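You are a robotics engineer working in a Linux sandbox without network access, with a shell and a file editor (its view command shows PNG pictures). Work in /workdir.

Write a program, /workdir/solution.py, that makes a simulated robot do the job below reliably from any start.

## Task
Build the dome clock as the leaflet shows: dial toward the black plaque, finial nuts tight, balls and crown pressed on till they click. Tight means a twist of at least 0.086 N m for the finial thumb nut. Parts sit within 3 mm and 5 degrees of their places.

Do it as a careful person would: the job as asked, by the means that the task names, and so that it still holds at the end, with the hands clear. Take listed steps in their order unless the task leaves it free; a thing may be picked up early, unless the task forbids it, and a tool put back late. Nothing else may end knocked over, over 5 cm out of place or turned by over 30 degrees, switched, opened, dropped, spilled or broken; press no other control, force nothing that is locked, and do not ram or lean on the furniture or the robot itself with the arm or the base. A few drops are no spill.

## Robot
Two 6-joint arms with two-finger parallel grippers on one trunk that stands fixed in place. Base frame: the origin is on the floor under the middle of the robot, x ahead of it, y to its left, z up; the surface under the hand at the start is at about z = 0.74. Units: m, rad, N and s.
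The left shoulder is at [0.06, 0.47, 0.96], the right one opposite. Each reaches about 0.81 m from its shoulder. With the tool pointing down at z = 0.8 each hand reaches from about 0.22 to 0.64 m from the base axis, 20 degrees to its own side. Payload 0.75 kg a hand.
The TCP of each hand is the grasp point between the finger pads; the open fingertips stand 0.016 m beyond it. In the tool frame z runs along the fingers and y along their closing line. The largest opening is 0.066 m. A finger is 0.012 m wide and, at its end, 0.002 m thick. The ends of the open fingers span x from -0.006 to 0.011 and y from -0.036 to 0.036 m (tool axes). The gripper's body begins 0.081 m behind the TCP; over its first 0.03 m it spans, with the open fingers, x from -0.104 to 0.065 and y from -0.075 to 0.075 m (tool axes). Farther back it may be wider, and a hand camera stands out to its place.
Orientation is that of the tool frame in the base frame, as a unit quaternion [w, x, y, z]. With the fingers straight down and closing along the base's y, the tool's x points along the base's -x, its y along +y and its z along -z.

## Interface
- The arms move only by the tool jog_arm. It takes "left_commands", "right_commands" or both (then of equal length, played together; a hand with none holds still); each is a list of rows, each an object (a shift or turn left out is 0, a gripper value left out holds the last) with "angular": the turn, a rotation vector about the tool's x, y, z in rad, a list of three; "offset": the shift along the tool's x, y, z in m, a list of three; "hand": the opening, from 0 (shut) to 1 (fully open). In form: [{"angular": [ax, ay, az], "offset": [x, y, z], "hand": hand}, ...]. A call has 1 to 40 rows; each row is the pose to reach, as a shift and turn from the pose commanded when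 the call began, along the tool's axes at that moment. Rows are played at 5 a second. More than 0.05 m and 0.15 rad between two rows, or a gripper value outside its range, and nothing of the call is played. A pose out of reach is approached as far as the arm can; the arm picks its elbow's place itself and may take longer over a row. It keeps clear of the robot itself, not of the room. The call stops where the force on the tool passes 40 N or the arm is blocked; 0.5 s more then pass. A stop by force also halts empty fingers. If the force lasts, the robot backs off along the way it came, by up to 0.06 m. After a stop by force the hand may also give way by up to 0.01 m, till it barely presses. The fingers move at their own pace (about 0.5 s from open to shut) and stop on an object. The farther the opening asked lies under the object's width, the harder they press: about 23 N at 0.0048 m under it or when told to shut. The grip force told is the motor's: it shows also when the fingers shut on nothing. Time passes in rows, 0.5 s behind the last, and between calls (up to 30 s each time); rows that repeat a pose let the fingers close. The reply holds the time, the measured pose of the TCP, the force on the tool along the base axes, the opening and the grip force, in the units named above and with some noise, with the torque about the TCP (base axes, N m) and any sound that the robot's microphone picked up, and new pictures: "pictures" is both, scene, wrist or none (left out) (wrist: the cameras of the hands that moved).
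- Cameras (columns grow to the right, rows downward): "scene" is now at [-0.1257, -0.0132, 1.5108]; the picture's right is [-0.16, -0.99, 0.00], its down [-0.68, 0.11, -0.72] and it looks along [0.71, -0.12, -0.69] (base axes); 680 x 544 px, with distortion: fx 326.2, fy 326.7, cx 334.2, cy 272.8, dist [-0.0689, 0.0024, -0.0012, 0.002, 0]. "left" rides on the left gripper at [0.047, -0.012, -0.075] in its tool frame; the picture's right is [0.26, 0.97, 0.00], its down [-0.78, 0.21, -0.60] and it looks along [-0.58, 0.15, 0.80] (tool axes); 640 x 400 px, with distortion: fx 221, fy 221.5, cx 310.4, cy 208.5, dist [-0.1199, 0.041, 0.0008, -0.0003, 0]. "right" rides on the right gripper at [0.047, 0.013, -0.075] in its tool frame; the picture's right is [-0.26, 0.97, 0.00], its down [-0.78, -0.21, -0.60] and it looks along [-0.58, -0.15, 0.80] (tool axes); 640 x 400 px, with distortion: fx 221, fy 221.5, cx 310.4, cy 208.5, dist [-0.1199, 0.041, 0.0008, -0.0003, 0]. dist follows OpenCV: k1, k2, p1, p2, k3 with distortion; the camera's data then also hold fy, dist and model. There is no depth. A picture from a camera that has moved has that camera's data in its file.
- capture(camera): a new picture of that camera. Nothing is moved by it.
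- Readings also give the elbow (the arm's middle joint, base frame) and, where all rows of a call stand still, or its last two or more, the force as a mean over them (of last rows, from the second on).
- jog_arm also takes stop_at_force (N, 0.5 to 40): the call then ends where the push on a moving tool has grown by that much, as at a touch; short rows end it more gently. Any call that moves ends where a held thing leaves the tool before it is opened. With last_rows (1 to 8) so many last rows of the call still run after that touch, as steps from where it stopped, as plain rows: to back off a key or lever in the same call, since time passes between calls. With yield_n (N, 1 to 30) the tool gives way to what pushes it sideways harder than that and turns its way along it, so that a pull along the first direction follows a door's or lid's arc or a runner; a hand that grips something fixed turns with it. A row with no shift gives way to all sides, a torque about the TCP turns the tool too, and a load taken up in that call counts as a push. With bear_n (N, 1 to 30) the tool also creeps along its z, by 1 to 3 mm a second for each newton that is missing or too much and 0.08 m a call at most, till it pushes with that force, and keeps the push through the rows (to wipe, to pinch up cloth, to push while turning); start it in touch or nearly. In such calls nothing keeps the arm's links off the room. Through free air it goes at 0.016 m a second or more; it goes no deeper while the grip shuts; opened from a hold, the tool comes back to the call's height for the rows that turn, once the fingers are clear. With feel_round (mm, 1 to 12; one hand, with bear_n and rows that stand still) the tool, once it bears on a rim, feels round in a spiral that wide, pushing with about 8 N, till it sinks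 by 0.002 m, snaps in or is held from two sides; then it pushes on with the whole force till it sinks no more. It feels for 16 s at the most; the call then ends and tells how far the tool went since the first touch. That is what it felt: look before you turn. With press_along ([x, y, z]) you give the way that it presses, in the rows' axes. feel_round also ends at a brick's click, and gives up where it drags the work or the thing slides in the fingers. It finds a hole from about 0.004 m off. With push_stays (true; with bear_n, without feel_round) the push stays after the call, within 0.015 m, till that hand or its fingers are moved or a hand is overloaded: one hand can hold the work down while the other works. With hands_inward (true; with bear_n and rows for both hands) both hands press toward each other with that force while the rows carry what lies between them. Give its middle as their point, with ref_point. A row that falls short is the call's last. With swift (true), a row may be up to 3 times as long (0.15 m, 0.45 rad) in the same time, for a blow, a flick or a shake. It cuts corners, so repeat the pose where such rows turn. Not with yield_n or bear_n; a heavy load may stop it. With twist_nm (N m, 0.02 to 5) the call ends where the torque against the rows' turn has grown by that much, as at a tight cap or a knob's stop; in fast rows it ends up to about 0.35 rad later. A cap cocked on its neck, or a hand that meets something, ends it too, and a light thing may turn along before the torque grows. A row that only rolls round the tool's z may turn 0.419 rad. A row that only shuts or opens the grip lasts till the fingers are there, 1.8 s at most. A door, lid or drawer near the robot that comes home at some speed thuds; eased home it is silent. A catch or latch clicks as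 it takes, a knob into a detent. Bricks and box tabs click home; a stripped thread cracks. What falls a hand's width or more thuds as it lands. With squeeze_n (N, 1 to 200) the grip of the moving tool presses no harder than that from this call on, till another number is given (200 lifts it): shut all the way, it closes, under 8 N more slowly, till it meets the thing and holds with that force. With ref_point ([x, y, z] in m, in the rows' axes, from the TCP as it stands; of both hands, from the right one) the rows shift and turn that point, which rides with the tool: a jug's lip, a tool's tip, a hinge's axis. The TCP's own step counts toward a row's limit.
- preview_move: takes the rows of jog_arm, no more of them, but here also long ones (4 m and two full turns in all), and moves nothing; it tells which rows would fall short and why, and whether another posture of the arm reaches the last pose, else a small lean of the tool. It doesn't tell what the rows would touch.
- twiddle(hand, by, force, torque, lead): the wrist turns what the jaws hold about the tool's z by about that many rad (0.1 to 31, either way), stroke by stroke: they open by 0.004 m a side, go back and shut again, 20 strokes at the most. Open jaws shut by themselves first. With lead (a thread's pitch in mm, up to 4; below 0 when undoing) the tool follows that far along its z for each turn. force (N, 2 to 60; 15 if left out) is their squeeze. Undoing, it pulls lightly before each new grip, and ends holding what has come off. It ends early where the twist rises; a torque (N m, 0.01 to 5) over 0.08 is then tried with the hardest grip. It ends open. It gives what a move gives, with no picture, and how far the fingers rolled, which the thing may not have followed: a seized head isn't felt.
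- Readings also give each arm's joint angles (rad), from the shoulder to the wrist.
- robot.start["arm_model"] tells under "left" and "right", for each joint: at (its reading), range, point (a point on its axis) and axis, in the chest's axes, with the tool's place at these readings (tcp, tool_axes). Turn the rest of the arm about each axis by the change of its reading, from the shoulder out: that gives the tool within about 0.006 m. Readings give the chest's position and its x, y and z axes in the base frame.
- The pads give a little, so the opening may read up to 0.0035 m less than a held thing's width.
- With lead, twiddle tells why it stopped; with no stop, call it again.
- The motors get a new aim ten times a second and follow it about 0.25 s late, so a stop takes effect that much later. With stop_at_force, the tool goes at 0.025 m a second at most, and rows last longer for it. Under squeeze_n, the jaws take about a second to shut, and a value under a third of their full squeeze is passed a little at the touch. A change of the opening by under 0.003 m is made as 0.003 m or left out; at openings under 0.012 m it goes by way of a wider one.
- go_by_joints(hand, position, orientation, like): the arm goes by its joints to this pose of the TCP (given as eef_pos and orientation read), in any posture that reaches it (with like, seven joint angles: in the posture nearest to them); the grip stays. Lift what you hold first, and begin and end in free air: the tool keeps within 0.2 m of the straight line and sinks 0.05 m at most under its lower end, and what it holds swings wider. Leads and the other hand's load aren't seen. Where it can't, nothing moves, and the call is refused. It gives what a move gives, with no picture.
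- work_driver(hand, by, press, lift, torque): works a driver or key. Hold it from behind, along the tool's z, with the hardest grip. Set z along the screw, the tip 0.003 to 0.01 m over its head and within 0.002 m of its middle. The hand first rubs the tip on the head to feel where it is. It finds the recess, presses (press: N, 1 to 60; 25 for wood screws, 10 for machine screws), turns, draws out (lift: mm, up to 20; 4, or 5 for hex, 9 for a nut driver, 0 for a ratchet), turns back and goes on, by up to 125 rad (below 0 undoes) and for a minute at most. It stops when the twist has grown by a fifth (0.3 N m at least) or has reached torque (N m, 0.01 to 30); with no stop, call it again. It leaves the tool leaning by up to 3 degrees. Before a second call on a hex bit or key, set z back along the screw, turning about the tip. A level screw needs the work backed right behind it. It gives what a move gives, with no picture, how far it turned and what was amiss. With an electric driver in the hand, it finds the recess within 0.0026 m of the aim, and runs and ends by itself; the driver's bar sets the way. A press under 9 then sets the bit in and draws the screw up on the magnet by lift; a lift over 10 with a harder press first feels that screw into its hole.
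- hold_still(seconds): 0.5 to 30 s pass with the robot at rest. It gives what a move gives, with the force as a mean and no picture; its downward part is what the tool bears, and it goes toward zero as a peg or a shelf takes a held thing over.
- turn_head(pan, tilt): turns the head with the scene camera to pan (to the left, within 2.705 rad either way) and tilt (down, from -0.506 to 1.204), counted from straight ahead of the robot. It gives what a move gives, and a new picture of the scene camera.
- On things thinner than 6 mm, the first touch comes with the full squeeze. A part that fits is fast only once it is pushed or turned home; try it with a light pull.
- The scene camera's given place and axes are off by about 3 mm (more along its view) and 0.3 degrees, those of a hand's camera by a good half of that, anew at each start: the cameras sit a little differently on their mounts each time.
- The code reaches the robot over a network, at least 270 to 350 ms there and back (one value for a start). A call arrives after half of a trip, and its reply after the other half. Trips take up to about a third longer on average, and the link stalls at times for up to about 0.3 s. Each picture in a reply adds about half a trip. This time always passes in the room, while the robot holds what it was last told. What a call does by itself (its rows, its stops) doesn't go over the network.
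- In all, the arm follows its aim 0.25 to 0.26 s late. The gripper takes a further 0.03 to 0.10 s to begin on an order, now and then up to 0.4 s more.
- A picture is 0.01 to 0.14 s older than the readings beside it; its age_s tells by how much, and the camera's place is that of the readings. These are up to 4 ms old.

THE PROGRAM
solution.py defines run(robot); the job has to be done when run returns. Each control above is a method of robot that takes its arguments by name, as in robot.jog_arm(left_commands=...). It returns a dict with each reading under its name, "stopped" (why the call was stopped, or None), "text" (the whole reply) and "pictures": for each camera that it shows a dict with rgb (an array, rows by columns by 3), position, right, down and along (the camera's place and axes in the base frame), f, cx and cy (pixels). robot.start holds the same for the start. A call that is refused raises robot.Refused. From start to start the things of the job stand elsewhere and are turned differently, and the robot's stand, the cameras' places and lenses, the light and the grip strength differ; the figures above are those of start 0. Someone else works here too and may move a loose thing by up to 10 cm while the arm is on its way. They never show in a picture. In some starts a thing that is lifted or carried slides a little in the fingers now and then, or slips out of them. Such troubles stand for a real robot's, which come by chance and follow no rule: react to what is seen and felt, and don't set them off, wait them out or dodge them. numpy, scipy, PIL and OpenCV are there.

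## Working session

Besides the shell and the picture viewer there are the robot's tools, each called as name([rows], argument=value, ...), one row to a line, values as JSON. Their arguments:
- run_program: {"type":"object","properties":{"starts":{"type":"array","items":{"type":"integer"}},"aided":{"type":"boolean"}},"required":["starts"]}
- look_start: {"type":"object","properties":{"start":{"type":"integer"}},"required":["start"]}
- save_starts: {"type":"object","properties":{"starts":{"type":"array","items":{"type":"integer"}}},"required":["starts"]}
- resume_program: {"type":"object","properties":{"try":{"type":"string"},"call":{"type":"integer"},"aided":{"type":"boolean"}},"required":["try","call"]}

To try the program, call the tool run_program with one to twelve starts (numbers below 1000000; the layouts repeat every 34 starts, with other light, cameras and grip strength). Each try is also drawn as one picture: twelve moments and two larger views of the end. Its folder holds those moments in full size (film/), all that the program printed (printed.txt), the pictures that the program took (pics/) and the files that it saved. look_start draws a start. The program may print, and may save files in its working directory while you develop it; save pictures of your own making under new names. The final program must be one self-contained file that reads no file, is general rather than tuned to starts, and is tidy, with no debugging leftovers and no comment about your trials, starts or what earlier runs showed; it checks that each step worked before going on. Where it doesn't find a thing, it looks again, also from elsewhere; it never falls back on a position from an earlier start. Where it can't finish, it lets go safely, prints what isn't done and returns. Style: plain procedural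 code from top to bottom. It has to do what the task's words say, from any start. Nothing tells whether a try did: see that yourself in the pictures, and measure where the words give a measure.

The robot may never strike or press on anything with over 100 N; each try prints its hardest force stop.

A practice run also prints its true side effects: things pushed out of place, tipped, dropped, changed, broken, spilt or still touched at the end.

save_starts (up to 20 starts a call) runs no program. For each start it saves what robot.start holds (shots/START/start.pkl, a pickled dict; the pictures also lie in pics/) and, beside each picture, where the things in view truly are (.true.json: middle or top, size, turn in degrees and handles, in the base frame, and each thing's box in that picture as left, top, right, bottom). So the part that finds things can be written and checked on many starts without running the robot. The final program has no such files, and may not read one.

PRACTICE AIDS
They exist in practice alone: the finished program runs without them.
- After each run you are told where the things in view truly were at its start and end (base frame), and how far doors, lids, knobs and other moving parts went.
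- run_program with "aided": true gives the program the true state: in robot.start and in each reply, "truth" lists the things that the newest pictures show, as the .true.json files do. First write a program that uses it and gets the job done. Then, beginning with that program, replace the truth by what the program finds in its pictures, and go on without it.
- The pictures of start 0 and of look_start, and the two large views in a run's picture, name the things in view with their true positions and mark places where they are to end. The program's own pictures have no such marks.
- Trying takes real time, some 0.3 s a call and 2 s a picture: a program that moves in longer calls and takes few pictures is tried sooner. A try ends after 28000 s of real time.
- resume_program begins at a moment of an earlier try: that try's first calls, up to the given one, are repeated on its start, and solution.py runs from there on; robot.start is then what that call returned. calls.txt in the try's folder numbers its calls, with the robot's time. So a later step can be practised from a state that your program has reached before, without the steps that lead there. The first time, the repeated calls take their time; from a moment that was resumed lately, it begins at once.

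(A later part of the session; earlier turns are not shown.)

run_program(starts=[448,449,450,451,452,453,454,455,456,457,458,459])

```text
start 448: the program ran to its end; ended at 2631 s after 1459 calls; force stops 0; side effects: none; picture: runs/053_start448/film.png
truly, at the start (base frame, m): clock base middle [0.493, -0.025, 0.796], turned 178.0 degrees; pendulum middle [0.601, 0.135, 0.772], turned -113.0 degrees; clock pillar middle [0.45, 0.3, 0.783], turned -96.0 degrees; clock pillar middle [0.444, 0.244, 0.783], turned -96.0 degrees; clock platform middle [0.504, 0.259, 0.766], turned -96.0 degrees; clock movement middle [0.412, -0.157, 0.776], turned -179.0 degrees; glass dome middle [0.504, -0.293, 0.851], turned -135.0 degrees; pendulum ball middle [0.62, 0.316, 0.749], turned -47.0 degrees; pendulum ball middle [0.626, 0.207, 0.749], turned 126.0 degrees; pendulum ball middle [0.428, 0.391, 0.749], turned -52.0 degrees; pendulum ball middle [0.387, 0.178, 0.757], turned -29.0 degrees; finial thumb nut middle [0.301, -0.089, 0.748], turned -99.0 degrees; finial thumb nut middle [0.372, 0.052, 0.748], turned -128.0 degrees; clock crown middle [0.342, -0.151, 0.748], turned 178.0 degrees; crown block middle [0.36, -0.29, 0.749], turned -90.0 degrees; clock parts board middle [0.441, 0.215, 0.751], turned -96.0 degrees
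truly, at the end (base frame, m): clock base middle [0.331, -0.015, 0.796], turned 111.0 degrees; pendulum middle [0.331, -0.015, 0.8], turned -158.0 degrees; clock pillar middle [0.348, -0.061, 0.803], turned -43.0 degrees; clock pillar middle [0.312, 0.031, 0.803], turned -136.0 degrees; clock platform middle [0.33, -0.015, 0.844], turned -69.0 degrees; clock movement middle [0.332, -0.014, 0.878], turned 112.0 degrees; glass dome middle [0.33, -0.016, 0.871], turned -85.0 degrees; pendulum ball middle [0.321, -0.038, 0.796], turned -126.0 degrees; pendulum ball middle [0.354, -0.025, 0.796], turned 119.0 degrees; pendulum ball middle [0.341, 0.008, 0.796], turned -40.0 degrees; pendulum ball middle [0.308, -0.005, 0.796], turned 54.0 degrees; finial thumb nut middle [0.348, -0.061, 0.856], turned 87.0 degrees; finial thumb nut middle [0.313, 0.03, 0.856], turned -124.0 degrees; clock crown middle [0.33, -0.015, 0.922], turned -66.0 degrees; crown block middle [0.36, -0.29, 0.749], turned -90.0 degrees
At placing the base: the nut slipped from the fingers.
At the nuts: the fingers have lost the nut.
The clock is built.

start 449: the program ran to its end; ended at 2367 s after 1279 calls; force stops 0; side effects: none; picture: runs/053_start449/film.png
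truly, at the start (base frame, m): clock base middle [0.513, -0.002, 0.796], turned -175.0 degrees; pendulum middle [0.365, 0.142, 0.772], turned -180.0 degrees; clock pillar middle [0.5, 0.485, 0.783], turned -90.0 degrees; clock pillar middle [0.5, 0.429, 0.783], turned -90.0 degrees; clock platform middle [0.558, 0.45, 0.766], turned -90.0 degrees; clock movement middle [0.376, -0.062, 0.776], turned -128.0 degrees; glass dome middle [0.48, -0.242, 0.851], turned -15.0 degrees; pendulum ball middle [0.487, 0.286, 0.757], turned 178.0 degrees; pendulum ball middle [0.312, 0.229, 0.749], turned 60.0 degrees; pendulum ball middle [0.254, 0.403, 0.749], turned 140.0 degrees; pendulum ball middle [0.257, 0.354, 0.749], turned 4.0 degrees; finial thumb nut middle [0.44, 0.243, 0.748], turned 100.0 degrees; finial thumb nut middle [0.284, -0.077, 0.748], turned -22.0 degrees; clock crown middle [0.389, 0.055, 0.748], turned -30.0 degrees; crown block middle [0.31, -0.19, 0.749], turned -90.0 degrees; clock parts board middle [0.501, 0.4, 0.751], turned -90.0 degrees
truly, at the end (base frame, m): clock base middle [0.305, 0.012, 0.796], turned -131.0 degrees; pendulum middle [0.305, 0.011, 0.8], turned 140.0 degrees; clock pillar middle [0.274, -0.025, 0.803], turned -160.0 degrees; clock pillar middle [0.337, 0.048, 0.803], turned -130.0 degrees; clock platform middle [0.306, 0.012, 0.844], turned 49.0 degrees; clock movement middle [0.305, 0.013, 0.878], turned -131.0 degrees; glass dome middle [0.306, 0.012, 0.871], turned 19.0 degrees; pendulum ball middle [0.308, -0.014, 0.796], turned -30.0 degrees; pendulum ball middle [0.303, 0.036, 0.796], turned 1.0 degrees; pendulum ball middle [0.33, 0.013, 0.796], turned -156.0 degrees; pendulum ball middle [0.28, 0.009, 0.796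], turned -123.0 degrees; finial thumb nut middle [0.338, 0.048, 0.856], turned -65.0 degrees; finial thumb nut middle [0.274, -0.026, 0.856], turned -87.0 degrees; clock crown middle [0.307, 0.012, 0.922], turned 160.0 degrees
At the nuts: the nut slipped from the fingers.
The clock is built.

start 450: the program ran to its end; ended at 2370 s after 1268 calls; force stops 0; side effects: none; picture: runs/053_start450/film.png
truly, at the start (base frame, m): clock base middle [0.497, 0.106, 0.796], turned -41.0 degrees; pendulum middle [0.556, 0.366, 0.772], turned -99.0 degrees; clock pillar middle [0.4, 0.5, 0.783], turned -90.0 degrees; clock pillar middle [0.4, 0.444, 0.783], turned -90.0 degrees; clock platform middle [0.458, 0.465, 0.766], turned -90.0 degrees; clock movement middle [0.287, 0.031, 0.776], turned 37.0 degrees; glass dome middle [0.465, -0.253, 0.851], turned -159.0 degrees; pendulum ball middle [0.43, 0.27, 0.749], turned 83.0 degrees; pendulum ball middle [0.531, 0.264, 0.749], turned -111.0 degrees; pendulum ball middle [0.297, 0.191, 0.749], turned -143.0 degrees; pendulum ball middle [0.266, 0.491, 0.749], turned 123.0 degrees; finial thumb nut middle [0.466, -0.092, 0.748], turned -163.0 degrees; finial thumb nut middle [0.225, -0.088, 0.748], turned -72.0 degrees; clock crown middle [0.328, -0.219, 0.748], turned -122.0 degrees; crown block middle [0.31, -0.14, 0.749], turned -90.0 degrees; clock parts board middle [0.4, 0.415, 0.751], turned -90.0 degrees
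truly, at the end (base frame, m): clock base middle [0.303, -0.02, 0.796], turned -50.0 degrees; pendulum middle [0.304, -0.019, 0.8], turned -139.0 degrees; clock pillar middle [0.336, -0.056, 0.803], turned -171.0 degrees; clock pillar middle [0.272, 0.019, 0.803], turned -170.0 degrees; clock platform middle [0.304, -0.019, 0.844], turned 130.0 degrees; clock movement middle [0.303, -0.021, 0.878], turned -50.0 degrees; glass dome middle [0.305, -0.018, 0.871], turned -134.0 degrees; pendulum ball middle [0.302, -0.044, 0.796], turned 63.0 degrees; pendulum ball middle [0.329, -0.021, 0.796], turned 69.0 degrees; pendulum ball middle [0.306, 0.006, 0.796], turned 1.0 degrees; pendulum ball middle [0.279, -0.017, 0.796], turned 69.0 degrees; finial thumb nut middle [0.272, 0.019, 0.856], turned 0.0 degrees; finial thumb nut middle [0.336, -0.056, 0.856], turned -15.0 degrees; clock crown middle [0.305, -0.02, 0.922], turned -83.0 degrees; clock parts board middle [0.4, 0.415, 0.751], turned -90.0 degrees
At finding the parts: the right arm has no clear way.
The clock is built.

start 451: the program ran to its end; ended at 2067 s after 1186 calls; force stops 0; side effects: none; picture: runs/053_start451/film.png
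truly, at the start (base frame, m): clock base middle [0.465, 0.134, 0.796], turned -179.0 degrees; pendulum middle [0.538, 0.451, 0.772], turned 167.0 degrees; clock pillar middle [0.375, 0.452, 0.783], turned -85.0 degrees; clock pillar middle [0.38, 0.397, 0.783], turned -85.0 degrees; clock platform middle [0.436, 0.422, 0.766], turned -85.0 degrees; clock movement middle [0.323, 0.165, 0.776], turned 159.0 degrees; glass dome middle [0.56, -0.256, 0.851], turned -41.0 degrees; pendulum ball middle [0.293, 0.585, 0.749], turned 88.0 degrees; pendulum ball middle [0.427, 0.262, 0.757], turned 30.0 degrees; pendulum ball middle [0.521, 0.283, 0.749], turned 105.0 degrees; pendulum ball middle [0.258, 0.426, 0.749], turned -52.0 degrees; finial thumb nut middle [0.37, -0.201, 0.748], turned -57.0 degrees; finial thumb nut middle [0.321, -0.066, 0.748], turned -166.0 degrees; clock crown middle [0.323, -0.305, 0.748], turned -165.0 degrees; crown block middle [0.31, -0.19, 0.749], turned -90.0 degrees; clock parts board middle [0.383, 0.368, 0.751], turned -85.0 degrees
truly, at the end (base frame, m): clock base middle [0.297, -0.044, 0.796], turned 159.0 degrees; pendulum middle [0.296, -0.046, 0.8], turned 68.0 degrees; clock pillar middle [0.342, -0.064, 0.803], turned -179.0 degrees; clock pillar middle [0.251, -0.028, 0.803], turned 180.0 degrees; clock platform middle [0.296, -0.046, 0.844], turned -22.0 degrees; clock movement middle [0.297, -0.044, 0.878], turned 158.0 degrees; glass dome middle [0.296, -0.045, 0.871], turned -2.0 degrees; pendulum ball middle [0.273, -0.056, 0.796], turned -141.0 degrees; pendulum ball middle [0.286, -0.023, 0.796], turned 110.0 degrees; pendulum ball middle [0.306, -0.069, 0.796], turned 68.0 degrees; pendulum ball middle [0.319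, -0.036, 0.796], turned 78.0 degrees; finial thumb nut middle [0.342, -0.063, 0.856], turned -88.0 degrees; finial thumb nut middle [0.251, -0.027, 0.856], turned -58.0 degrees; clock crown middle [0.296, -0.046, 0.922], turned -60.0 degrees; clock parts board middle [0.382, 0.368, 0.751], turned -85.0 degrees
The clock is built.

start 452: the program ran to its end; ended at 2500 s after 1389 calls; force stops 0; side effects: none; picture: runs/053_start452/film.png
truly, at the start (base frame, m): clock base middle [0.466, 0.121, 0.796], turned -174.0 degrees; pendulum middle [0.31, 0.044, 0.772], turned 148.0 degrees; clock pillar middle [0.468, 0.51, 0.783], turned -90.0 degrees; clock pillar middle [0.468, 0.454, 0.783], turned -90.0 degrees; clock platform middle [0.526, 0.475, 0.766], turned -90.0 degrees; clock movement middle [0.504, -0.103, 0.776], turned 87.0 degrees; glass dome middle [0.658, -0.142, 0.851], turned 164.0 degrees; pendulum ball middle [0.492, 0.273, 0.749], turned 164.0 degrees; pendulum ball middle [0.625, 0.221, 0.749], turned -9.0 degrees; pendulum ball middle [0.32, 0.368, 0.749], turned -58.0 degrees; pendulum ball middle [0.454, 0.604, 0.749], turned 139.0 degrees; finial thumb nut middle [0.306, 0.17, 0.748], turned -18.0 degrees; finial thumb nut middle [0.285, -0.164, 0.748], turned 103.0 degrees; clock crown middle [0.523, 0.003, 0.748], turned 0.0 degrees; crown block middle [0.36, -0.14, 0.749], turned -90.0 degrees; clock parts board middle [0.469, 0.425, 0.751], turned -90.0 degrees
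truly, at the end (base frame, m): clock base middle [0.327, 0.009, 0.796], turned 94.0 degrees; pendulum middle [0.326, 0.008, 0.8], turned -175.0 degrees; clock pillar middle [0.33, -0.041, 0.803], turned -162.0 degrees; clock pillar middle [0.323, 0.058, 0.803], turned -131.0 degrees; clock platform middle [0.327, 0.008, 0.844], turned 93.0 degrees; clock movement middle [0.328, 0.009, 0.878], turned 93.0 degrees; glass dome middle [0.326, 0.009, 0.871], turned -162.0 degrees; pendulum ball middle [0.307, 0.024, 0.796], turned 110.0 degrees; pendulum ball middle [0.31, -0.011, 0.796], turned 37.0 degrees; pendulum ball middle [0.342, 0.027, 0.796], turned 54.0 degrees; finial thumb nut middle [0.323, 0.058, 0.856], turned 63.0 degrees; finial thumb nut middle [0.33, -0.04, 0.856], turned 176.0 degrees; clock crown middle [0.326, 0.009, 0.922], turned -79.0 degrees
At the movement: the movement is not where it was.
At the crown: the robot's body is in the way of the right arm.
At the crown: the robot's body is in the way of the right arm.
At the crown: the robot's body is in the way of the right arm.
The clock is built.

start 453: the program ran to its end; ended at 2278 s after 1306 calls; force stops 0; side effects: none; picture: runs/053_start453/film.png
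truly, at the start (base frame, m): clock base middle [0.46, 0.152, 0.796], turned 0.0 degrees; pendulum middle [0.339, 0.369, 0.772], turned 79.0 degrees; clock pillar middle [0.45, 0.45, 0.783], turned -90.0 degrees; clock pillar middle [0.45, 0.394, 0.783], turned -90.0 degrees; clock platform middle [0.508, 0.415, 0.766], turned -90.0 degrees; clock movement middle [0.444, -0.038, 0.776], turned 27.0 degrees; glass dome middle [0.628, -0.23, 0.851], turned -106.0 degrees; pendulum ball middle [0.585, 0.35, 0.749], turned 103.0 degrees; pendulum ball middle [0.47, 0.275, 0.757], turned 117.0 degrees; pendulum ball middle [0.29, 0.27, 0.749], turned 5.0 degrees; pendulum ball middle [0.345, 0.219, 0.749], turned -101.0 degrees; finial thumb nut middle [0.379, -0.035, 0.748], turned -105.0 degrees; finial thumb nut middle [0.296, 0.075, 0.748], turned 179.0 degrees; clock crown middle [0.523, 0.0, 0.748], turned -58.0 degrees; clock parts board middle [0.45, 0.365, 0.751], turned -90.0 degrees; crown block middle [0.36, -0.19, 0.749], turned -90.0 degrees
truly, at the end (base frame, m): clock base middle [0.33, 0.004, 0.796], turned -90.0 degrees; pendulum middle [0.331, 0.004, 0.8], turned 0.0 degrees; clock pillar middle [0.332, -0.045, 0.803], turned -151.0 degrees; clock pillar middle [0.331, 0.053, 0.803], turned -134.0 degrees; clock platform middle [0.331, 0.004, 0.844], turned -90.0 degrees; clock movement middle [0.33, 0.004, 0.878], turned -91.0 degrees; glass dome middle [0.332, 0.005, 0.871], turned -77.0 degrees; pendulum ball middle [0.349, 0.022, 0.796], turned -159.0 degrees; pendulum ball middle [0.314, -0.014, 0.796], turned -152.0 degrees; pendulum ball middle [0.313, 0.021, 0.796], turned 157.0 degrees; finial thumb nut middle [0.331, 0.053, 0.856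], turned -86.0 degrees; finial thumb nut middle [0.331, -0.045, 0.856], turned -100.0 degrees; clock crown middle [0.332, 0.004, 0.922], turned 87.0 degrees
The clock is built.

start 454: the program ran to its end; ended at 2246 s after 1223 calls; force stops 0; side effects: none; picture: runs/053_start454/film.png
truly, at the start (base frame, m): clock base middle [0.392, 0.031, 0.796], turned 172.0 degrees; pendulum middle [0.521, 0.209, 0.772], turned 101.0 degrees; clock pillar middle [0.387, 0.372, 0.783], turned -98.0 degrees; clock pillar middle [0.38, 0.317, 0.783], turned -98.0 degrees; clock platform middle [0.44, 0.33, 0.766], turned -98.0 degrees; clock movement middle [0.478, -0.171, 0.776], turned 145.0 degrees; glass dome middle [0.633, -0.269, 0.851], turned -78.0 degrees; pendulum ball middle [0.43, 0.474, 0.749], turned 40.0 degrees; pendulum ball middle [0.258, 0.04, 0.749], turned -6.0 degrees; pendulum ball middle [0.347, 0.463, 0.749], turned 121.0 degrees; pendulum ball middle [0.566, 0.276, 0.749], turned -46.0 degrees; finial thumb nut middle [0.536, -0.075, 0.748], turned 97.0 degrees; finial thumb nut middle [0.493, -0.102, 0.748], turned 136.0 degrees; clock crown middle [0.237, -0.023, 0.748], turned 57.0 degrees; clock parts board middle [0.376, 0.288, 0.751], turned -98.0 degrees; crown block middle [0.31, -0.24, 0.749], turned -90.0 degrees
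truly, at the end (base frame, m): clock base middle [0.359, -0.017, 0.796], turned 105.0 degrees; pendulum middle [0.358, -0.017, 0.8], turned 105.0 degrees; clock pillar middle [0.371, -0.064, 0.803], turned 97.0 degrees; clock pillar middle [0.346, 0.03, 0.803], turned -141.0 degrees; clock platform middle [0.358, -0.016, 0.844], turned -75.0 degrees; clock movement middle [0.36, -0.016, 0.878], turned 105.0 degrees; glass dome middle [0.359, -0.016, 0.871], turned -33.0 degrees; pendulum ball middle [0.346, -0.038, 0.796], turned 102.0 degrees; pendulum ball middle [0.337, -0.004, 0.796], turned 83.0 degrees; pendulum ball middle [0.371, 0.005, 0.796], turned -27.0 degrees; pendulum ball middle [0.38, -0.029, 0.796], turned -88.0 degrees; finial thumb nut middle [0.345, 0.03, 0.856], turned -167.0 degrees; finial thumb nut middle [0.371, -0.064, 0.856], turned -114.0 degrees; clock crown middle [0.358, -0.016, 0.922], turned 140.0 degrees; crown block middle [0.31, -0.24, 0.749], turned -90.0 degrees; clock parts board middle [0.376, 0.288, 0.751], turned -98.0 degrees
The clock is built.

start 455: the program ran to its end; ended at 2871 s after 1494 calls; force stops 0; side effects: none; picture: runs/053_start455/film.png
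truly, at the start (base frame, m): clock base middle [0.538, 0.094, 0.796], turned 11.0 degrees; pendulum middle [0.317, 0.307, 0.772], turned -85.0 degrees; clock pillar middle [0.493, 0.433, 0.783], turned -96.0 degrees; clock pillar middle [0.487, 0.377, 0.783], turned -96.0 degrees; clock platform middle [0.547, 0.392, 0.766], turned -96.0 degrees; clock movement middle [0.415, -0.105, 0.776], turned 2.0 degrees; glass dome middle [0.525, -0.245, 0.851], turned -90.0 degrees; pendulum ball middle [0.617, 0.507, 0.749], turned 21.0 degrees; pendulum ball middle [0.326, 0.434, 0.749], turned -152.0 degrees; pendulum ball middle [0.395, 0.554, 0.749], turned -66.0 degrees; pendulum ball middle [0.381, -0.009, 0.749], turned 152.0 degrees; finial thumb nut middle [0.439, -0.346, 0.748], turned 112.0 degrees; finial thumb nut middle [0.319, -0.017, 0.748], turned 147.0 degrees; clock crown middle [0.621, -0.248, 0.748], turned -147.0 degrees; crown block middle [0.36, -0.19, 0.749], turned -90.0 degrees; clock parts board middle [0.484, 0.348, 0.751], turned -96.0 degrees
truly, at the end (base frame, m): clock base middle [0.332, 0.005, 0.796], turned 102.0 degrees; pendulum middle [0.331, 0.005, 0.8], turned -168.0 degrees; clock pillar middle [0.34, -0.042, 0.803], turned -168.0 degrees; clock pillar middle [0.322, 0.053, 0.803], turned -112.0 degrees; clock platform middle [0.332, 0.005, 0.844], turned -79.0 degrees; clock movement middle [0.334, 0.006, 0.878], turned 101.0 degrees; glass dome middle [0.332, 0.006, 0.871], turned -79.0 degrees; pendulum ball middle [0.318, -0.016, 0.796], turned -85.0 degrees; pendulum ball middle [0.345, 0.026, 0.796], turned 148.0 degrees; pendulum ball middle [0.31, 0.019, 0.796], turned -93.0 degrees; finial thumb nut middle [0.341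, -0.043, 0.856], turned 135.0 degrees; finial thumb nut middle [0.321, 0.053, 0.856], turned -46.0 degrees; clock crown middle [0.332, 0.005, 0.922], turned -87.0 degrees
At placing the base: the nut is not to be found.
At the balls: the ball slipped from the fingers.
At the balls: the ball slipped from the fingers.
The clock is built.

start 456: the program ran to its end; ended at 2125 s after 1235 calls; force stops 0; side effects: none; picture: runs/053_start456/film.png
truly, at the start (base frame, m): clock base middle [0.519, -0.002, 0.796], turned -98.0 degrees; pendulum middle [0.464, 0.189, 0.78], turned 106.0 degrees; clock pillar middle [0.501, 0.384, 0.783], turned -81.0 degrees; clock pillar middle [0.51, 0.329, 0.783], turned -81.0 degrees; clock platform middle [0.564, 0.359, 0.766], turned -81.0 degrees; clock movement middle [0.288, -0.213, 0.776], turned -113.0 degrees; glass dome middle [0.539, -0.272, 0.851], turned -100.0 degrees; pendulum ball middle [0.362, 0.233, 0.749], turned 134.0 degrees; pendulum ball middle [0.31, 0.068, 0.749], turned -167.0 degrees; pendulum ball middle [0.259, 0.286, 0.749], turned -96.0 degrees; pendulum ball middle [0.313, 0.248, 0.749], turned 94.0 degrees; finial thumb nut middle [0.342, -0.118, 0.748], turned -149.0 degrees; finial thumb nut middle [0.364, -0.032, 0.748], turned -165.0 degrees; clock crown middle [0.291, -0.37, 0.748], turned -56.0 degrees; crown block middle [0.31, -0.29, 0.749], turned -90.0 degrees; clock parts board middle [0.514, 0.3, 0.751], turned -81.0 degrees
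truly, at the end (base frame, m): clock base middle [0.3, 0.005, 0.796], turned -80.0 degrees; pendulum middle [0.301, 0.005, 0.8], turned 101.0 degrees; clock pillar middle [0.31, -0.043, 0.803], turned -134.0 degrees; clock pillar middle [0.293, 0.054, 0.803], turned -134.0 degrees; clock platform middle [0.3, 0.005, 0.844], turned -80.0 degrees; clock movement middle [0.299, 0.005, 0.878], turned -81.0 degrees; glass dome middle [0.302, 0.006, 0.871], turned -46.0 degrees; pendulum ball middle [0.322, -0.009, 0.796], turned 173.0 degrees; pendulum ball middle [0.28, 0.02, 0.796], turned -53.0 degrees; pendulum ball middle [0.287, -0.015, 0.796], turned -10.0 degrees; pendulum ball middle [0.315, 0.026, 0.796], turned 119.0 degrees; finial thumb nut middle [0.309, -0.043, 0.856], turned -98.0 degrees; finial thumb nut middle [0.292, 0.053, 0.856], turned -64.0 degrees; clock crown middle [0.301, 0.006, 0.922], turned -55.0 degrees; crown block middle [0.31, -0.29, 0.749], turned -90.0 degrees
The clock is built.

start 457: the program ran to its end; ended at 2816 s after 1435 calls; force stops 0; side effects: none; picture: runs/053_start457/film.png
truly, at the start (base frame, m): clock base middle [0.499, -0.03, 0.796], turned -91.0 degrees; pendulum middle [0.298, 0.448, 0.772], turned -157.0 degrees; clock pillar middle [0.454, 0.421, 0.783], turned -74.0 degrees; clock pillar middle [0.47, 0.367, 0.783], turned -74.0 degrees; clock platform middle [0.52, 0.403, 0.766], turned -74.0 degrees; clock movement middle [0.373, 0.112, 0.776], turned 43.0 degrees; glass dome middle [0.429, -0.221, 0.851], turned 1.0 degrees; pendulum ball middle [0.419, 0.274, 0.757], turned -45.0 degrees; pendulum ball middle [0.307, 0.178, 0.749], turned 121.0 degrees; pendulum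 ball middle [0.285, 0.253, 0.749], turned 40.0 degrees; pendulum ball middle [0.464, 0.284, 0.757], turned -174.0 degrees; finial thumb nut middle [0.247, 0.11, 0.748], turned -52.0 degrees; finial thumb nut middle [0.518, 0.097, 0.748], turned -106.0 degrees; clock crown middle [0.442, -0.345, 0.748], turned -127.0 degrees; crown block middle [0.31, -0.24, 0.749], turned -90.0 degrees; clock parts board middle [0.478, 0.339, 0.751], turned -74.0 degrees
truly, at the end (base frame, m): clock base middle [0.303, -0.008, 0.796], turned -84.0 degrees; pendulum middle [0.304, -0.008, 0.8], turned 97.0 degrees; clock pillar middle [0.309, -0.057, 0.803], turned -143.0 degrees; clock pillar middle [0.298, 0.041, 0.803], turned -115.0 degrees; clock platform middle [0.304, -0.009, 0.844], turned -84.0 degrees; clock movement middle [0.303, -0.01, 0.878], turned -84.0 degrees; glass dome middle [0.305, -0.007, 0.871], turned 38.0 degrees; pendulum ball middle [0.319, 0.012, 0.796], turned 3.0 degrees; pendulum ball middle [0.284, 0.008, 0.796], turned 127.0 degrees; pendulum ball middle [0.288, -0.028, 0.796], turned 46.0 degrees; finial thumb nut middle [0.298, 0.04, 0.856], turned 43.0 degrees; finial thumb nut middle [0.309, -0.057, 0.856], turned 66.0 degrees; clock crown middle [0.305, -0.01, 0.922], turned -109.0 degrees; crown block middle [0.31, -0.24, 0.749], turned -90.0 degrees
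At the platform: the platform is not where it was.
At the platform: the platform is not where it was.
The clock is built.

start 458: the program ran to its end; ended at 2236 s after 1282 calls; force stops 0; side effects: none; picture: runs/053_start458/film.png
truly, at the start (base frame, m): clock base middle [0.42, -0.036, 0.796], turned 87.0 degrees; pendulum middle [0.238, 0.31, 0.772], turned -97.0 degrees; clock pillar middle [0.381, 0.326, 0.783], turned -93.0 degrees; clock pillar middle [0.378, 0.27, 0.783], turned -93.0 degrees; clock platform middle [0.437, 0.288, 0.766], turned -93.0 degrees; clock movement middle [0.308, -0.22, 0.776], turned -9.0 degrees; glass dome middle [0.34, -0.443, 0.851], turned -131.0 degrees; pendulum ball middle [0.272, 0.051, 0.749], turned 167.0 degrees; pendulum ball middle [0.601, 0.301, 0.749], turned -2.0 degrees; pendulum ball middle [0.463, 0.072, 0.749], turned -171.0 degrees; pendulum ball middle [0.43, 0.438, 0.749], turned -33.0 degrees; finial thumb nut middle [0.222, 0.211, 0.748], turned 21.0 degrees; finial thumb nut middle [0.58, -0.147, 0.748], turned -84.0 degrees; clock crown middle [0.31, -0.089, 0.748], turned -91.0 degrees; crown block middle [0.31, -0.29, 0.749], turned -90.0 degrees; clock parts board middle [0.376, 0.241, 0.751], turned -93.0 degrees
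truly, at the end (base frame, m): clock base middle [0.304, -0.003, 0.796], turned 81.0 degrees; pendulum middle [0.304, -0.003, 0.8], turned -9.0 degrees; clock pillar middle [0.295, -0.05, 0.803], turned -133.0 degrees; clock pillar middle [0.312, 0.045, 0.803], turned -118.0 degrees; clock platform middle [0.304, -0.003, 0.844], turned -100.0 degrees; clock movement middle [0.306, -0.003, 0.878], turned 80.0 degrees; glass dome middle [0.303, -0.004, 0.871], turned 97.0 degrees; pendulum ball middle [0.318, -0.023, 0.796], turned 166.0 degrees; pendulum ball middle [0.289, 0.018, 0.796], turned -135.0 degrees; pendulum ball middle [0.283, -0.017, 0.796], turned 6.0 degrees; finial thumb nut middle [0.295, -0.051, 0.856], turned 48.0 degrees; finial thumb nut middle [0.311, 0.046, 0.856], turned -95.0 degrees; clock crown middle [0.304, -0.002, 0.922], turned -91.0 degrees; crown block middle [0.31, -0.29, 0.749], turned -90.0 degrees
The clock is built.

start 459: the program ran to its end; ended at 2326 s after 1282 calls; force stops 0; side effects: none; picture: runs/053_start459/film.png
truly, at the start (base frame, m): clock base middle [0.547, -0.011, 0.796], turned 24.0 degrees; pendulum middle [0.371, 0.262, 0.772], turned 6.0 degrees; clock pillar middle [0.5, 0.35, 0.783], turned -90.0 degrees; clock pillar middle [0.5, 0.294, 0.783], turned -90.0 degrees; clock platform middle [0.558, 0.315, 0.766], turned -90.0 degrees; clock movement middle [0.528, -0.219, 0.776], turned 178.0 degrees; glass dome middle [0.465, -0.437, 0.851], turned 100.0 degrees; pendulum ball middle [0.712, 0.3, 0.749], turned 157.0 degrees; pendulum ball middle [0.658, 0.344, 0.749], turned 156.0 degrees; pendulum ball middle [0.317, 0.161, 0.749], turned 55.0 degrees; pendulum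 ball middle [0.345, -0.062, 0.749], turned -138.0 degrees; finial thumb nut middle [0.444, -0.138, 0.748], turned 177.0 degrees; finial thumb nut middle [0.39, 0.018, 0.748], turned -124.0 degrees; clock crown middle [0.377, -0.153, 0.748], turned 161.0 degrees; crown block middle [0.41, -0.29, 0.749], turned -90.0 degrees; clock parts board middle [0.5, 0.265, 0.751], turned -90.0 degrees
truly, at the end (base frame, m): clock base middle [0.376, -0.005, 0.796], turned 81.0 degrees; pendulum middle [0.375, -0.004, 0.8], turned -7.0 degrees; clock pillar middle [0.368, -0.052, 0.803], turned 143.0 degrees; clock pillar middle [0.383, 0.044, 0.803], turned -128.0 degrees; clock platform middle [0.375, -0.004, 0.844], turned -100.0 degrees; clock movement middle [0.377, -0.004, 0.878], turned 80.0 degrees; glass dome middle [0.376, -0.005, 0.871], turned 134.0 degrees; pendulum ball middle [0.395, 0.011, 0.796], turned 98.0 degrees; pendulum ball middle [0.356, -0.02, 0.796], turned 162.0 degrees; pendulum ball middle [0.36, 0.015, 0.796], turned -161.0 degrees; pendulum ball middle [0.391, -0.024, 0.796], turned 65.0 degrees; finial thumb nut middle [0.383, 0.044, 0.856], turned -139.0 degrees; finial thumb nut middle [0.368, -0.053, 0.856], turned -100.0 degrees; clock crown middle [0.375, -0.004, 0.922], turned -108.0 degrees; crown block middle [0.41, -0.29, 0.749], turned -90.0 degrees
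The clock is built.
```

```bash
cd /workdir/runs; ls 053_start452 053_start452/film; sed -n '1,5p;400,405p' 053_start452/calls.txt | cut -c1-300; cat 053_start452/printed.txt; grep -c . 053_start452/calls.txt; cat ../src/b_arm.py
```

```text
053_start452:
calls.txt
film
film.png
pics
printed.txt
solution.py

053_start452/film:
00_0s.png
01_72s.png
02_174s.png
03_259s.png
04_395s.png
05_751s.png
06_929s.png
07_1224s.png
08_1506s.png
09_1852s.png
10_2342s.png
11_2500s.png
1 0.9 s jog_arm
2 2.1 s jog_arm
3 4.0 s go_by_joints
4 6.6 s go_by_joints
5 8.0 s turn_head
400 742.7 s jog_arm
401 744.0 s jog_arm
402 745.4 s jog_arm
403 746.8 s jog_arm
404 748.1 s jog_arm
405 749.4 s jog_arm
At the movement: the movement is not where it was.
At the crown: the robot's body is in the way of the right arm.
At the crown: the robot's body is in the way of the right arm.
At the crown: the robot's body is in the way of the right arm.
The clock is built.
1387

# ---------------------------------------------------------------- the arms' kinematics

SHOULDER = {"left": np.array([0.06, 0.47, 0.96]), "right": np.array([0.06, -0.47, 0.96])}
MIRROR = {"left": -1.0, "right": 1.0}
UPPER_ARM = np.array([0.06, 0.0, 0.3])
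FOREARM = 0.3
HAND_LENGTH = 0.2
JOINT_LOW = np.array([-3.054, -1.815, 0.035, -3.054, -1.832, -3.054])
JOINT_HIGH = np.array([3.054, 1.221, 3.106, 3.054, 2.199, 3.054])
MOUNT = {"left": pose_of([0.0469, -0.0127, -0.0748], rot_of([-0.5436, -0.4188, 1.2633])),
         "right": pose_of([0.0471, 0.0121, -0.0755], rot_of([-0.4476, -0.5821, 1.7585]))}

# What calibration finds for an arm: six joint offsets, the shoulder's shift (3) and lean (2), and the
# camera's shift and turn on its mount (6). For the scene camera: its shift and turn.
ARM_SPREAD = np.array([0.009] * 3 + [0.05] * 3 + [0.004] * 3 + [0.008] * 2 + [0.002] * 3 + [0.0035] * 3)
ERROR_SPREAD = {"left": ARM_SPREAD, "right": ARM_SPREAD, "scene": np.array([0.004] * 3 + [0.006] * 3)}
ERRORS = {name: np.zeros(len(spread)) for name, spread in ERROR_SPREAD.items()}


def links(hand, q):
    """The tool's pose, and a point and the axis of each joint."""
    s, shoulder = MIRROR[hand], SHOULDER[hand]
    waist = rot_z(s * q[0])
    upper = waist @ rot_y(q[1])
    fore = upper @ rot_y(q[2])
    rolled = fore @ rot_z(s * q[3])
    tool = rolled @ rot_y(q[4]) @ rot_z(s * q[5])
    elbow = shoulder + upper @ UPPER_ARM
    wrist = elbow + FOREARM * fore[:, 2]
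    return (pose_of(wrist + HAND_LENGTH * tool[:, 2], tool),
            np.array([shoulder, shoulder, elbow, wrist, wrist, wrist]),
            np.array([s * UP, waist[:, 1], waist[:, 1], s * fore[:, 2], rolled[:, 1], s * tool[:, 2]]))


def tool_at(hand, q):
    return links(hand, q)[0]


def joints_for(hand, pose, near=None):
    """Joint angles (elbow up) for a tool pose, or None; of the two wrist postures the one nearer to 'near'."""
    s = MIRROR[hand]
    w = pose[:3, 3] - HAND_LENGTH * pose[:3, 2] - SHOULDER[hand]
    upper = norm(UPPER_ARM)
    cosine = (w @ w - upper ** 2 - FOREARM ** 2) / (2 * upper * FOREARM)
    if abs(cosine) > 1:
        return None
    bend, crook, heading = np.arccos(cosine), np.arctan2(UPPER_ARM[0], UPPER_ARM[2]), np.arctan2(w[1], w[0])
    lift = np.arctan2(np.hypot(w[0], w[1]), w[2]) - np.arctan2(FOREARM * np.sin(bend), upper + FOREARM * cosine) - crook
    m = (rot_z(heading) @ rot_y(lift + bend + crook)).T @ pose[:3, :3]
    q = np.array([s * heading, lift, bend + crook, s * np.arctan2(m[1, 2], m[0, 2]),
                  np.arccos(np.clip(m[2, 2], -1, 1)), s * np.arctan2(m[2, 1], -m[2, 0])])
    flipped = np.r_[q[:3], wrap(q[3] + np.pi), -q[4], wrap(q[5] + np.pi)]
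    wanted = 0.0 if near is None else near[3]
    return q if abs(q[3] - wanted) <= abs(flipped[3] - wanted) else flipped


def read_joints(reply, hand):
    return np.array(reply[hand + "_joint angles"])[[0, 1, 3, 4, 5, 6]]


def read_pose(reply, hand):
    w, x, y, z = reply[hand + "_orientation"]
    return pose_of(reply[hand + "_eef_pos"], Rotation.from_quat([x, y, z, w]).as_matrix())


def shoulder_error(hand):
    shoulder = pose_of(SHOULDER[hand])
    return twisted(shoulder, np.r_[ERRORS[hand][6:11], 0]) @ inverse(shoulder)


def true_tool(hand, q):
    """Where the tool truly is when the joints read q."""
    return shoulder_error(hand) @ tool_at(hand, q + ERRORS[hand][:6])


def true_pose(hand, q, read):
    """The same, with the finer digits of the pose that was read."""
    return true_tool(hand, q) @ inverse(tool_at(hand, q)) @ read


def true_joints(hand, pose, near=None):
    """The joint readings at which the tool truly has that pose, or None."""
    q = joints_for(hand, inverse(shoulder_error(hand)) @ pose, near)
    return None if q is None else q - ERRORS[hand][:6]
```

```bash
cd /workdir; cat src/f_motion.py src/g_planning.py
```

```text
# ---------------------------------------------------------------- moving the soft arms

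NOW = {"robot": None, "reply": None, "part": {}}  # the last reply, and the part that is being put on
WIDEST = 0.066
TOUCH = 3.5
WRIST_DRAG = 0.06  # about the twist that is read while the wrist rolls unhindered
STIFFNESS = np.array([100.0, 300.0, 280.0, 100.0, 90.0, 10.0])
# For each arm: the commanded pose if it is known, what is added to the joints' lead, where each joint stands in its
# friction band (-1 to 1), the point of the tool that is to be placed exactly, and the push that is read in free air.
ARMS = {hand: {"aim": None, "trim": np.zeros(6), "way": np.zeros(6), "point": np.zeros(3), "idle": 0.0}
        for hand in HANDS}


def order(control, moving=None, **arguments):
    """Calls a control of the robot, and watches for clicks and for what slips from the fingers."""
    reply = NOW["reply"] = getattr(NOW["robot"], control)(**arguments)
    if moving and (reply["stopped"] or "commanded pose is now" in reply["text"] or "robot's body" in reply["text"]):
        ARMS[moving]["aim"] = None
    if any(sound in str(reply.get("heard")) for sound in ("snap", "click")):
        NOW["part"]["clicked"] = True
    for thing in held_things():
        if not holds(thing["where"], thing["hold"], 0.0015):
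            ARMS[thing["where"]]["aim"] = None
            lose(thing)
            raise RuntimeError("the %s slipped from the fingers" % thing["kind"])
    return reply


def tool_now(hand):
    return true_pose(hand, read_joints(NOW["reply"], hand), read_pose(NOW["reply"], hand))


def joints_now(hand):
    q = read_joints(NOW["reply"], hand)
    fine = true_joints(hand, tool_now(hand), q)
    return q if fine is None or np.abs(fine - q).max() > 0.02 else fine


def width_now(hand):
    return NOW["reply"][hand + "_gripper_width"]


def holds(hand, grip, slack=0.0):
    """True if the fingers' opening is what that grip on a thing makes it."""
    return grip["widths"][0] - slack < width_now(hand) < grip["widths"][1] + slack


def held_by(hand):
    return next((thing for thing in THINGS.values() if thing["where"] == hand), None)


def held_things():
    return [thing for thing in THINGS.values() if thing["where"] in HANDS]


def load_of(hand):
    thing = held_by(hand)
    return thing and (thing["kind"], thing["in_hand"])


def bands(hand, q):
    """The joints sag and stick: the middle and half width of the lead that the command has over them."""
    tool, origins, _ = links(hand, q)
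    elbow, out = [norm((point - SHOULDER[hand])[:2]) for point in (origins[2], carry(tool, [0, 0, -0.1]))]
    middle = np.array([0, 0.0035 - 0.05 * out, 0.03 * (elbow - out), 0, 0, 0]) + ARMS[hand]["trim"]
    return middle, np.array([0.005, 0.002 + 0.5 * np.clip(-middle[1], 0, 0.05), 0.0065, 0.0015, 0.0015, 0.004])


def command_for(hand, q):
    middle, half = bands(hand, q)
    return q + middle + half * ARMS[hand]["way"]


def go(hand, q):
    """Commands these joint angles outright. False if that is refused or stopped."""
    arm, aim = ARMS[hand], tool_at(hand, command_for(hand, q))
    x, y, z, w = Rotation.from_matrix(aim[:3, :3]).as_quat().tolist()
    before, arm["aim"] = arm["aim"], aim
    try:
        order("go_by_joints", hand, hand=hand, position=aim[:3, 3].tolist(), orientation=[w, x, y, z],
              like=np.insert(q, 2, 0.0).tolist())
    except NOW["robot"].Refused:
        arm["aim"] = before
    return arm["aim"] is aim


def aim_of(hand):
    """The commanded pose; a stop leaves it in doubt, so then the arm is first commanded to where it is."""
    if ARMS[hand]["aim"] is None and not go(hand, joints_now(hand)):
        ARMS[hand]["aim"] = read_pose(NOW["reply"], hand)
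    return ARMS[hand]["aim"]


def play(hand, aims, opening=None, **options):
    """Sends poses to command as rows, with more between them where they lie far apart. False if that was stopped."""
    arm, rows = ARMS[hand], []
    for aim in aims:
        last = rows[-1] if rows else aim_of(hand)
        twist = twist_between(last, aim)
        count = int(max(norm(twist[:3]) / 0.045, norm(twist[3:]) / 0.14)) + 1
        rows += [between(last, aim, k / count) for k in range(1, count + 1)]
    while rows and arm["aim"] is not None:
        steps = [inverse(arm["aim"]) @ row for row in rows[:40]]
        count = next((k for k, step in enumerate(steps) if norm(vector_of(step[:3, :3])) > 2.5), len(steps))
        commands = [{"offset": step[:3, 3].tolist(), "angular": vector_of(step[:3, :3]).tolist()}
                    for step in steps[:count]]
        if opening is not None:
            commands[0]["hand"] = float(np.clip(opening / WIDEST, 0, 1))
        more = options if count == len(rows) else dict(options, pictures="none")
        arm["aim"], rows = rows[count - 1], rows[count:]
        reply = order("jog_arm", hand, **{hand + "_commands": commands, "pictures": "none", **more})
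        if "robot's body" in reply["text"]:
            ROOM["barred"].append((hand, tool_now(hand)))
            raise RuntimeError("the robot's body is in the way of the %s arm" % hand)
    return arm["aim"] is not None


def set_opening(hand, opening, **options):
    play(hand, [aim_of(hand)] * 2, opening, **options)


def picture(hand):
    play(hand, [aim_of(hand)], pictures="wrist")
    return view_of(NOW["reply"], hand)


def miss(hand, goal):
    """How far the tool's chosen point is from where the goal has it."""
    return carry(goal, ARMS[hand]["point"]) - carry(tool_now(hand), ARMS[hand]["point"])


def steadied(hand, goal):
    """The tool's pose and joints now, with a slight wobble of the wrist from the goal's orientation left out."""
    pose, q = tool_now(hand), joints_now(hand)
    if norm(twist_between(pose, goal)[3:]) < 0.012:
        calm = shifted(goal, -miss(hand, goal))
        calm_q = true_joints(hand, calm, q)
        if calm_q is not None:
            return calm, calm_q
    return pose, q


def slide(hand, goal, pace=0.02, learn=True, **options):
    """One straight move to the goal; what it falls short by is added to later moves."""
    arm, aims = ARMS[hand], []
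    start, first = steadied(hand, goal)
    twist, q = twist_between(start, goal), first
    count = int(max(norm(twist[:3]) / pace, norm(twist[3:]) / (4 * pace))) + 1
    for k in range(1, count + 1):
        before, q = q, true_joints(hand, between(start, goal, k / count), q)
        if q is None:
            raise RuntimeError("a straight move leaves the reach of the %s arm" % hand)
        rate = (q - before) * count
        turning = np.interp(np.abs(rate), [0.0005, 0.0015, 0.008], [0, 0.7, 1])
        arm["way"] = arm["way"] + (np.sign(rate) - arm["way"]) * turning
        command = command_for(hand, q)
        aims.append(tool_at(hand, command))
    done = play(hand, aims + aims[-1:], **options)
    if done and learn:
        q = steadied(hand, goal)[1]
        middle, half = bands(hand, q)
        moved = (q - first) * np.sign(rate) > 0.0025
        arm["way"] = np.where(moved, np.sign(rate), np.clip((command - q - middle) / half, -1, 1))
        arm["trim"] = np.clip(arm["trim"] + 0.8 * np.clip(command - command_for(hand, q), -0.02, 0.02), -0.08, 0.08)
        arm["idle"] = NOW["reply"][hand + "_wrist_force"][2]
    return done


def push_now(hand):
    return NOW["reply"][hand + "_wrist_force"][2] - ARMS[hand]["idle"]


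def nudge(hand, shift):
    """Lets the wrist, which sticks least, shift the tool's chosen point in all later moves."""
    tool, origins, axes = links(hand, joints_now(hand))
    lever = carry(tool, ARMS[hand]["point"]) - origins[3]
    slopes = np.r_[np.cross(axes[3:], lever).T[:2], [0.1 * axes[3:] @ UP]]
    ARMS[hand]["trim"][3:] += np.linalg.solve(slopes.T @ slopes + 0.02 ** 2 * np.eye(3), slopes.T @ np.r_[shift[:2], 0])


def sink(hand, goal):
    """A step down on which no big joint turns back. False if the tool then bears on something."""
    q = true_joints(hand, goal, joints_now(hand))
    if q is None:
        raise RuntimeError("the %s arm can't go down there" % hand)
    start = aim_of(hand)
    ARMS[hand]["way"][1] = 1.0
    aim = tool_at(hand, command_for(hand, q))
    count = int(norm(aim[:3, 3] - start[:3, 3]) / 0.006) + 1
    done = play(hand, [between(start, aim, k / count) for k in range(1, count + 1)] + [aim])
    return done and push_now(hand) < TOUCH


def rest(hand, shift=(0, 0), down=0.3, **options):
    """Commands the big joints to stick where they are, and the wrist to shift the tool's chosen point."""
    arm = ARMS[hand]
    arm["trim"][3:], arm["way"] = 0, np.array([0, down, 0, 0, 0, 0])
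    nudge(hand, shift)
    return play(hand, [tool_at(hand, command_for(hand, joints_now(hand)))] * 2, **options)


def roll(hand, angle, step=0.4, **options):
    """Turns the tool about its own z. False if that was stopped."""
    count = int(abs(angle) / step) + 1
    rows = [{"angular": [0.0, 0.0, angle * k / count]} for k in range(1, count + 1)]
    ARMS[hand]["aim"] = spun(aim_of(hand), angle)
    return not order("jog_arm", hand, **{hand + "_commands": rows}, pictures="none", **options)["stopped"]


def press(hand, goal, force, **options):
    """Holds the tool's chosen point over the goal's, at the height it has, and pushes straight down with the force."""
    arm = ARMS[hand]
    q = true_joints(hand, shifted(goal, -miss(hand, goal)[2] * UP), joints_now(hand))
    if q is None:
        raise RuntimeError("the %s arm can't press there" % hand)
    tool, origins, axes = links(hand, q)
    arm["way"] = np.array([0, 1.0, 0, 0, 0, 0])
    torque = np.cross(axes, carry(tool, arm["point"]) - origins) @ (-force * UP)
    return play(hand, [tool_at(hand, command_for(hand, q) + torque / STIFFNESS)] * 3, **options)


def swing(hand, q):
    """Goes by the joints to these angles, in slow rows where that is refused or the heavy dome is carried."""
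    aim_of(hand)
    arm, here = ARMS[hand], joints_now(hand)
    arm.update(trim=np.zeros(6), way=np.sign(q - here))
    heavy = bool(held_by(hand)) and held_by(hand)["kind"] == "dome"
    if not heavy and go(hand, q):
        return True
    paces = [0.04, 0.02, 0.04, 0.07, 0.04, 0.07] if heavy else 0.09
    stops = np.linspace(here, q, int(np.abs((q - here) / paces).max()) + 2)[1:]
    return arm["aim"] is not None and play(hand, [tool_at(hand, command_for(hand, stop)) for stop in [*stops, q]])


# ---------------------------------------------------------------- clearance, postures and ways

ROOM = {
    "table": None,  # spots on the table within reach
    "inside": None,  # how far inside the table's edges they lie
    "sought": None,  # spots where parts are sought; the robot's stand hides the nearest of them from the head
    "shown": None,  # the pixels of the head's picture that show the table
    "leaflet": np.zeros((0, 3)),  # points on and round the leaflet
    "stand": None,  # the leaflet as a body
    "reserved": np.zeros((0, 3)),  # points where nothing is to be set down
    "coming": np.zeros((0, 3)),  # points that the clock is going to take up
    "barred": [],  # hands and tool poses at which something was in the way
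}
PARKED = np.array([0.1, -0.75, 2.0, 0.0, 1.75, 0.0])
FLIP = pose_of(rot=np.diag([-1.0, 1.0, -1.0]))


def own_body_points():
    a, z = np.meshgrid(np.arange(0, 6.28, 0.15), np.arange(0.83, 1.03, 0.02))
    radius = np.where(z < 0.92, 0.115, 0.075)
    column = np.c_[(radius * np.cos(a)).ravel(), (radius * np.sin(a)).ravel(), z.ravel()]
    x, y = np.meshgrid(np.arange(0.03, 0.171, 0.02), np.arange(-0.7, 0.7, 0.02))
    plate = np.c_[x.ravel(), y.ravel(), np.full(x.size, 0.855)]
    return np.vstack([plate, plate[x.ravel() > 0.16] - 0.03 * UP, plate[x.ravel() > 0.16] - 0.06 * UP]
                     + [column + SHOULDER[hand] * [1, 1, 0] for hand in HANDS])


OWN_BODY = own_body_points()


def obstacles(but=(), extra=()):
    """Points on everything that stands about, but for the named things; a row each for x, y and z."""
    clouds = [carry(place_of(thing), KINDS[thing["kind"]]["skin"]) for thing in THINGS.values()
              if thing["name"] not in but and thing["where"] not in HANDS]
    clouds += [carry(pose, KINDS[kind_named(name)]["skin"]) for name, pose in LOST.items() if name not in THINGS]
    return np.vstack(clouds + [ROOM["leaflet"], ROOM["coming"], OWN_BODY] + list(extra)).T.copy()


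def boxed(cloud, low, high):
    return cloud.compress(((cloud > low[:, None]) & (cloud < high[:, None])).all(0), axis=1)


def seen_from(pose, cloud):
    return pose[:3, :3].T @ (cloud - pose[:3, 3:])


def block_distance(block, cloud, limit):
    cloud = boxed(cloud, block["low"] - limit, block["high"] + limit)
    return float((block["planes"][:, :3] @ cloud + block["planes"][:, 3:]).max(0).min(initial=limit))


def height_of(block, pose):
    """How high the block's lowest corner is above the table."""
    return (block["corners"] @ pose[2, :3]).min() + pose[2, 3] - TABLE


def clearance(hand, q, opening, cloud, load=None, limit=0.02):
    """The least room (m) that fingers, hand, forearm and a load (kind, pose in the hand) have at these joint angles.

    The table counts as an obstacle for all but the fingertips and the load, which only must not enter it.
    """
    tool, origins, _ = links(hand, q + ERRORS[hand][:6])
    tool, rooms = shoulder_error(hand) @ tool, [limit]
    corners = carry(tool, HAND_BOX)
    local = seen_from(tool, boxed(cloud, corners.min(0) - limit, corners.max(0) + limit))
    for block in PALM:
        rooms += [block_distance(block, local, limit + 0.002) - 0.002, height_of(block, tool) - 0.001]
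    for side in (-1, 1):
        finger = pose_of([0, side * opening / 2, 0])
        for block in FINGER_BLOCKS[side]:
            low = height_of(block, tool @ finger) - 0.0008
            rooms += [block_distance(block, local - finger[:3, 3:], limit), limit if low > 0 else low]
    if load:
        hull, pose = KINDS[load[0]]["hull"], tool @ load[1]
        corners = carry(pose, hull["corners"])
        local = seen_from(pose, boxed(cloud, corners.min(0) - limit, corners.max(0) + limit))
        rooms += [block_distance(hull, local, limit), height_of(hull, pose) + 0.005]
    elbow, wrist = origins[2], origins[3]
    tall = boxed(cloud, np.minimum(elbow, wrist) - 0.08, np.maximum(elbow, wrist) + 0.08).T - elbow
    share = np.clip(tall @ (wrist - elbow) / FOREARM ** 2, 0, 1)
    return min(*rooms, np.linalg.norm(tall - share[:, None] * (wrist - elbow), axis=1).min(initial=1.0) - 0.05)


def strain(q):
    """How awkward a posture is: near a stop, stretched out, or with a straight wrist (1 is a lot)."""
    if q is None or (q < JOINT_LOW + 0.1).any() or (q > JOINT_HIGH - 0.1).any() or q[2] < 0.5 or abs(q[3]) > 2.0:
        return np.inf
    stretched, straight = max(0.0, 0.95 - q[2]) / 0.45, max(0.0, 0.45 - abs(q[4])) / 0.25
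    return stretched ** 2 + straight ** 2 + 0.15 * q[3] ** 2 + 0.01 * q[5] ** 2


def joints_along(hand, poses, near=None):
    """Joint angles for the poses in turn, in one posture, or None where that can't be."""
    path = []
    for pose in poses:
        q = true_joints(hand, pose, path[-1] if path else near)
        if strain(q) == np.inf or (path and np.abs(q - path[-1]).max() > 0.9):
            return None
        path.append(q)
    return path


def way_room(hand, stops, opening, cloud, load, enough):
    """The least room along a way by the joints; close to its ends less is asked for."""
    least = np.inf
    ends = [true_tool(hand, stops[k])[:3, 3] for k in (0, -1)]
    for a, b in zip(stops, stops[1:]):
        count = int(np.abs((b - a) * [1, 1, 1, 0.4, 0.5, 0.3]).max() / 0.035) + 2
        for q in np.linspace(a, b, count)[1:]:
            away = min(norm(true_tool(hand, q)[:3, 3] - end) for end in ends)
            wanted = min(0.03, 0.002 + 0.3 * away)
            least = min(least, clearance(hand, q, opening, cloud, load, 0.031) - wanted)
            if least < enough:
                return least
    return least


def ways_between(hand, here, goal):
    """Ways by the joints: the direct one, ways over higher stops, and ways that lean the arm back."""
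    yield [here, goal]
    ends = true_tool(hand, here), true_tool(hand, goal)
    for lift in (0.0, 0.05, 0.12):
        for share in (0.0, 0.2, 0.4):
            tops = [between(*ends, part) for part in (share, 1 - share)]
            tops = [shifted(top, (max(end[2, 3] for end in ends) + lift - top[2, 3]) * UP) for top in tops]
            stops = [true_joints(hand, top, near) for top, near in zip(tops, (here, goal))]
            if all(strain(q) < np.inf and np.abs(q - near).max() < 1.5 for q, near in zip(stops, (here, goal))):
                yield [here] + stops + [goal]
    for lean in (0.15, 0.3, 0.5, 0.8):
        for tuck in (0, -0.6, 0.6):
            up = lean * np.array([0, -1.0, tuck, 0, -min(tuck, 0), 0])
            for stops in ([(here + goal) / 2 + up], [here + up, goal + up]):
                low, high = JOINT_LOW + [0.05, 0.05, 0.4, 0.05, 0.05, 0.05], JOINT_HIGH - 0.05
                yield [here] + [np.clip(q, low, high) for q in stops] + [goal]


def best_way(hand, goal):
    cloud, best = obstacles(), (-np.inf, None)
    for stops in ways_between(hand, joints_now(hand), goal):
        room = way_room(hand, stops, width_now(hand), cloud, load_of(hand), best[0])
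        best = max(best, (room, stops), key=lambda way: way[0])
        if room >= 0:
            break
    if best[0] < -0.015:
        raise RuntimeError("the %s arm has no clear way" % hand)
    return best[1]


def parked(hand):
    return np.abs(joints_now(hand) - PARKED).max() < 0.15


def travel(hand, goal):
    """Takes the arm to these joint angles by a way that keeps clear of things; the other arm gets out of the way."""
    other = HANDS[1 - HANDS.index(hand)]
    if goal is not PARKED and not parked(other):
        travel(other, PARKED)
    for _ in range(3):
        for q in best_way(hand, goal)[1:]:
            if np.abs(q - joints_now(hand)).max() > 0.02 and not swing(hand, q):
                raise RuntimeError("the %s arm was stopped on its way" % hand)
            if np.abs(q - joints_now(hand)).max() > 0.4:
                break
        else:
            return
    raise RuntimeError("the %s arm doesn't take the posture asked for" % hand)
```

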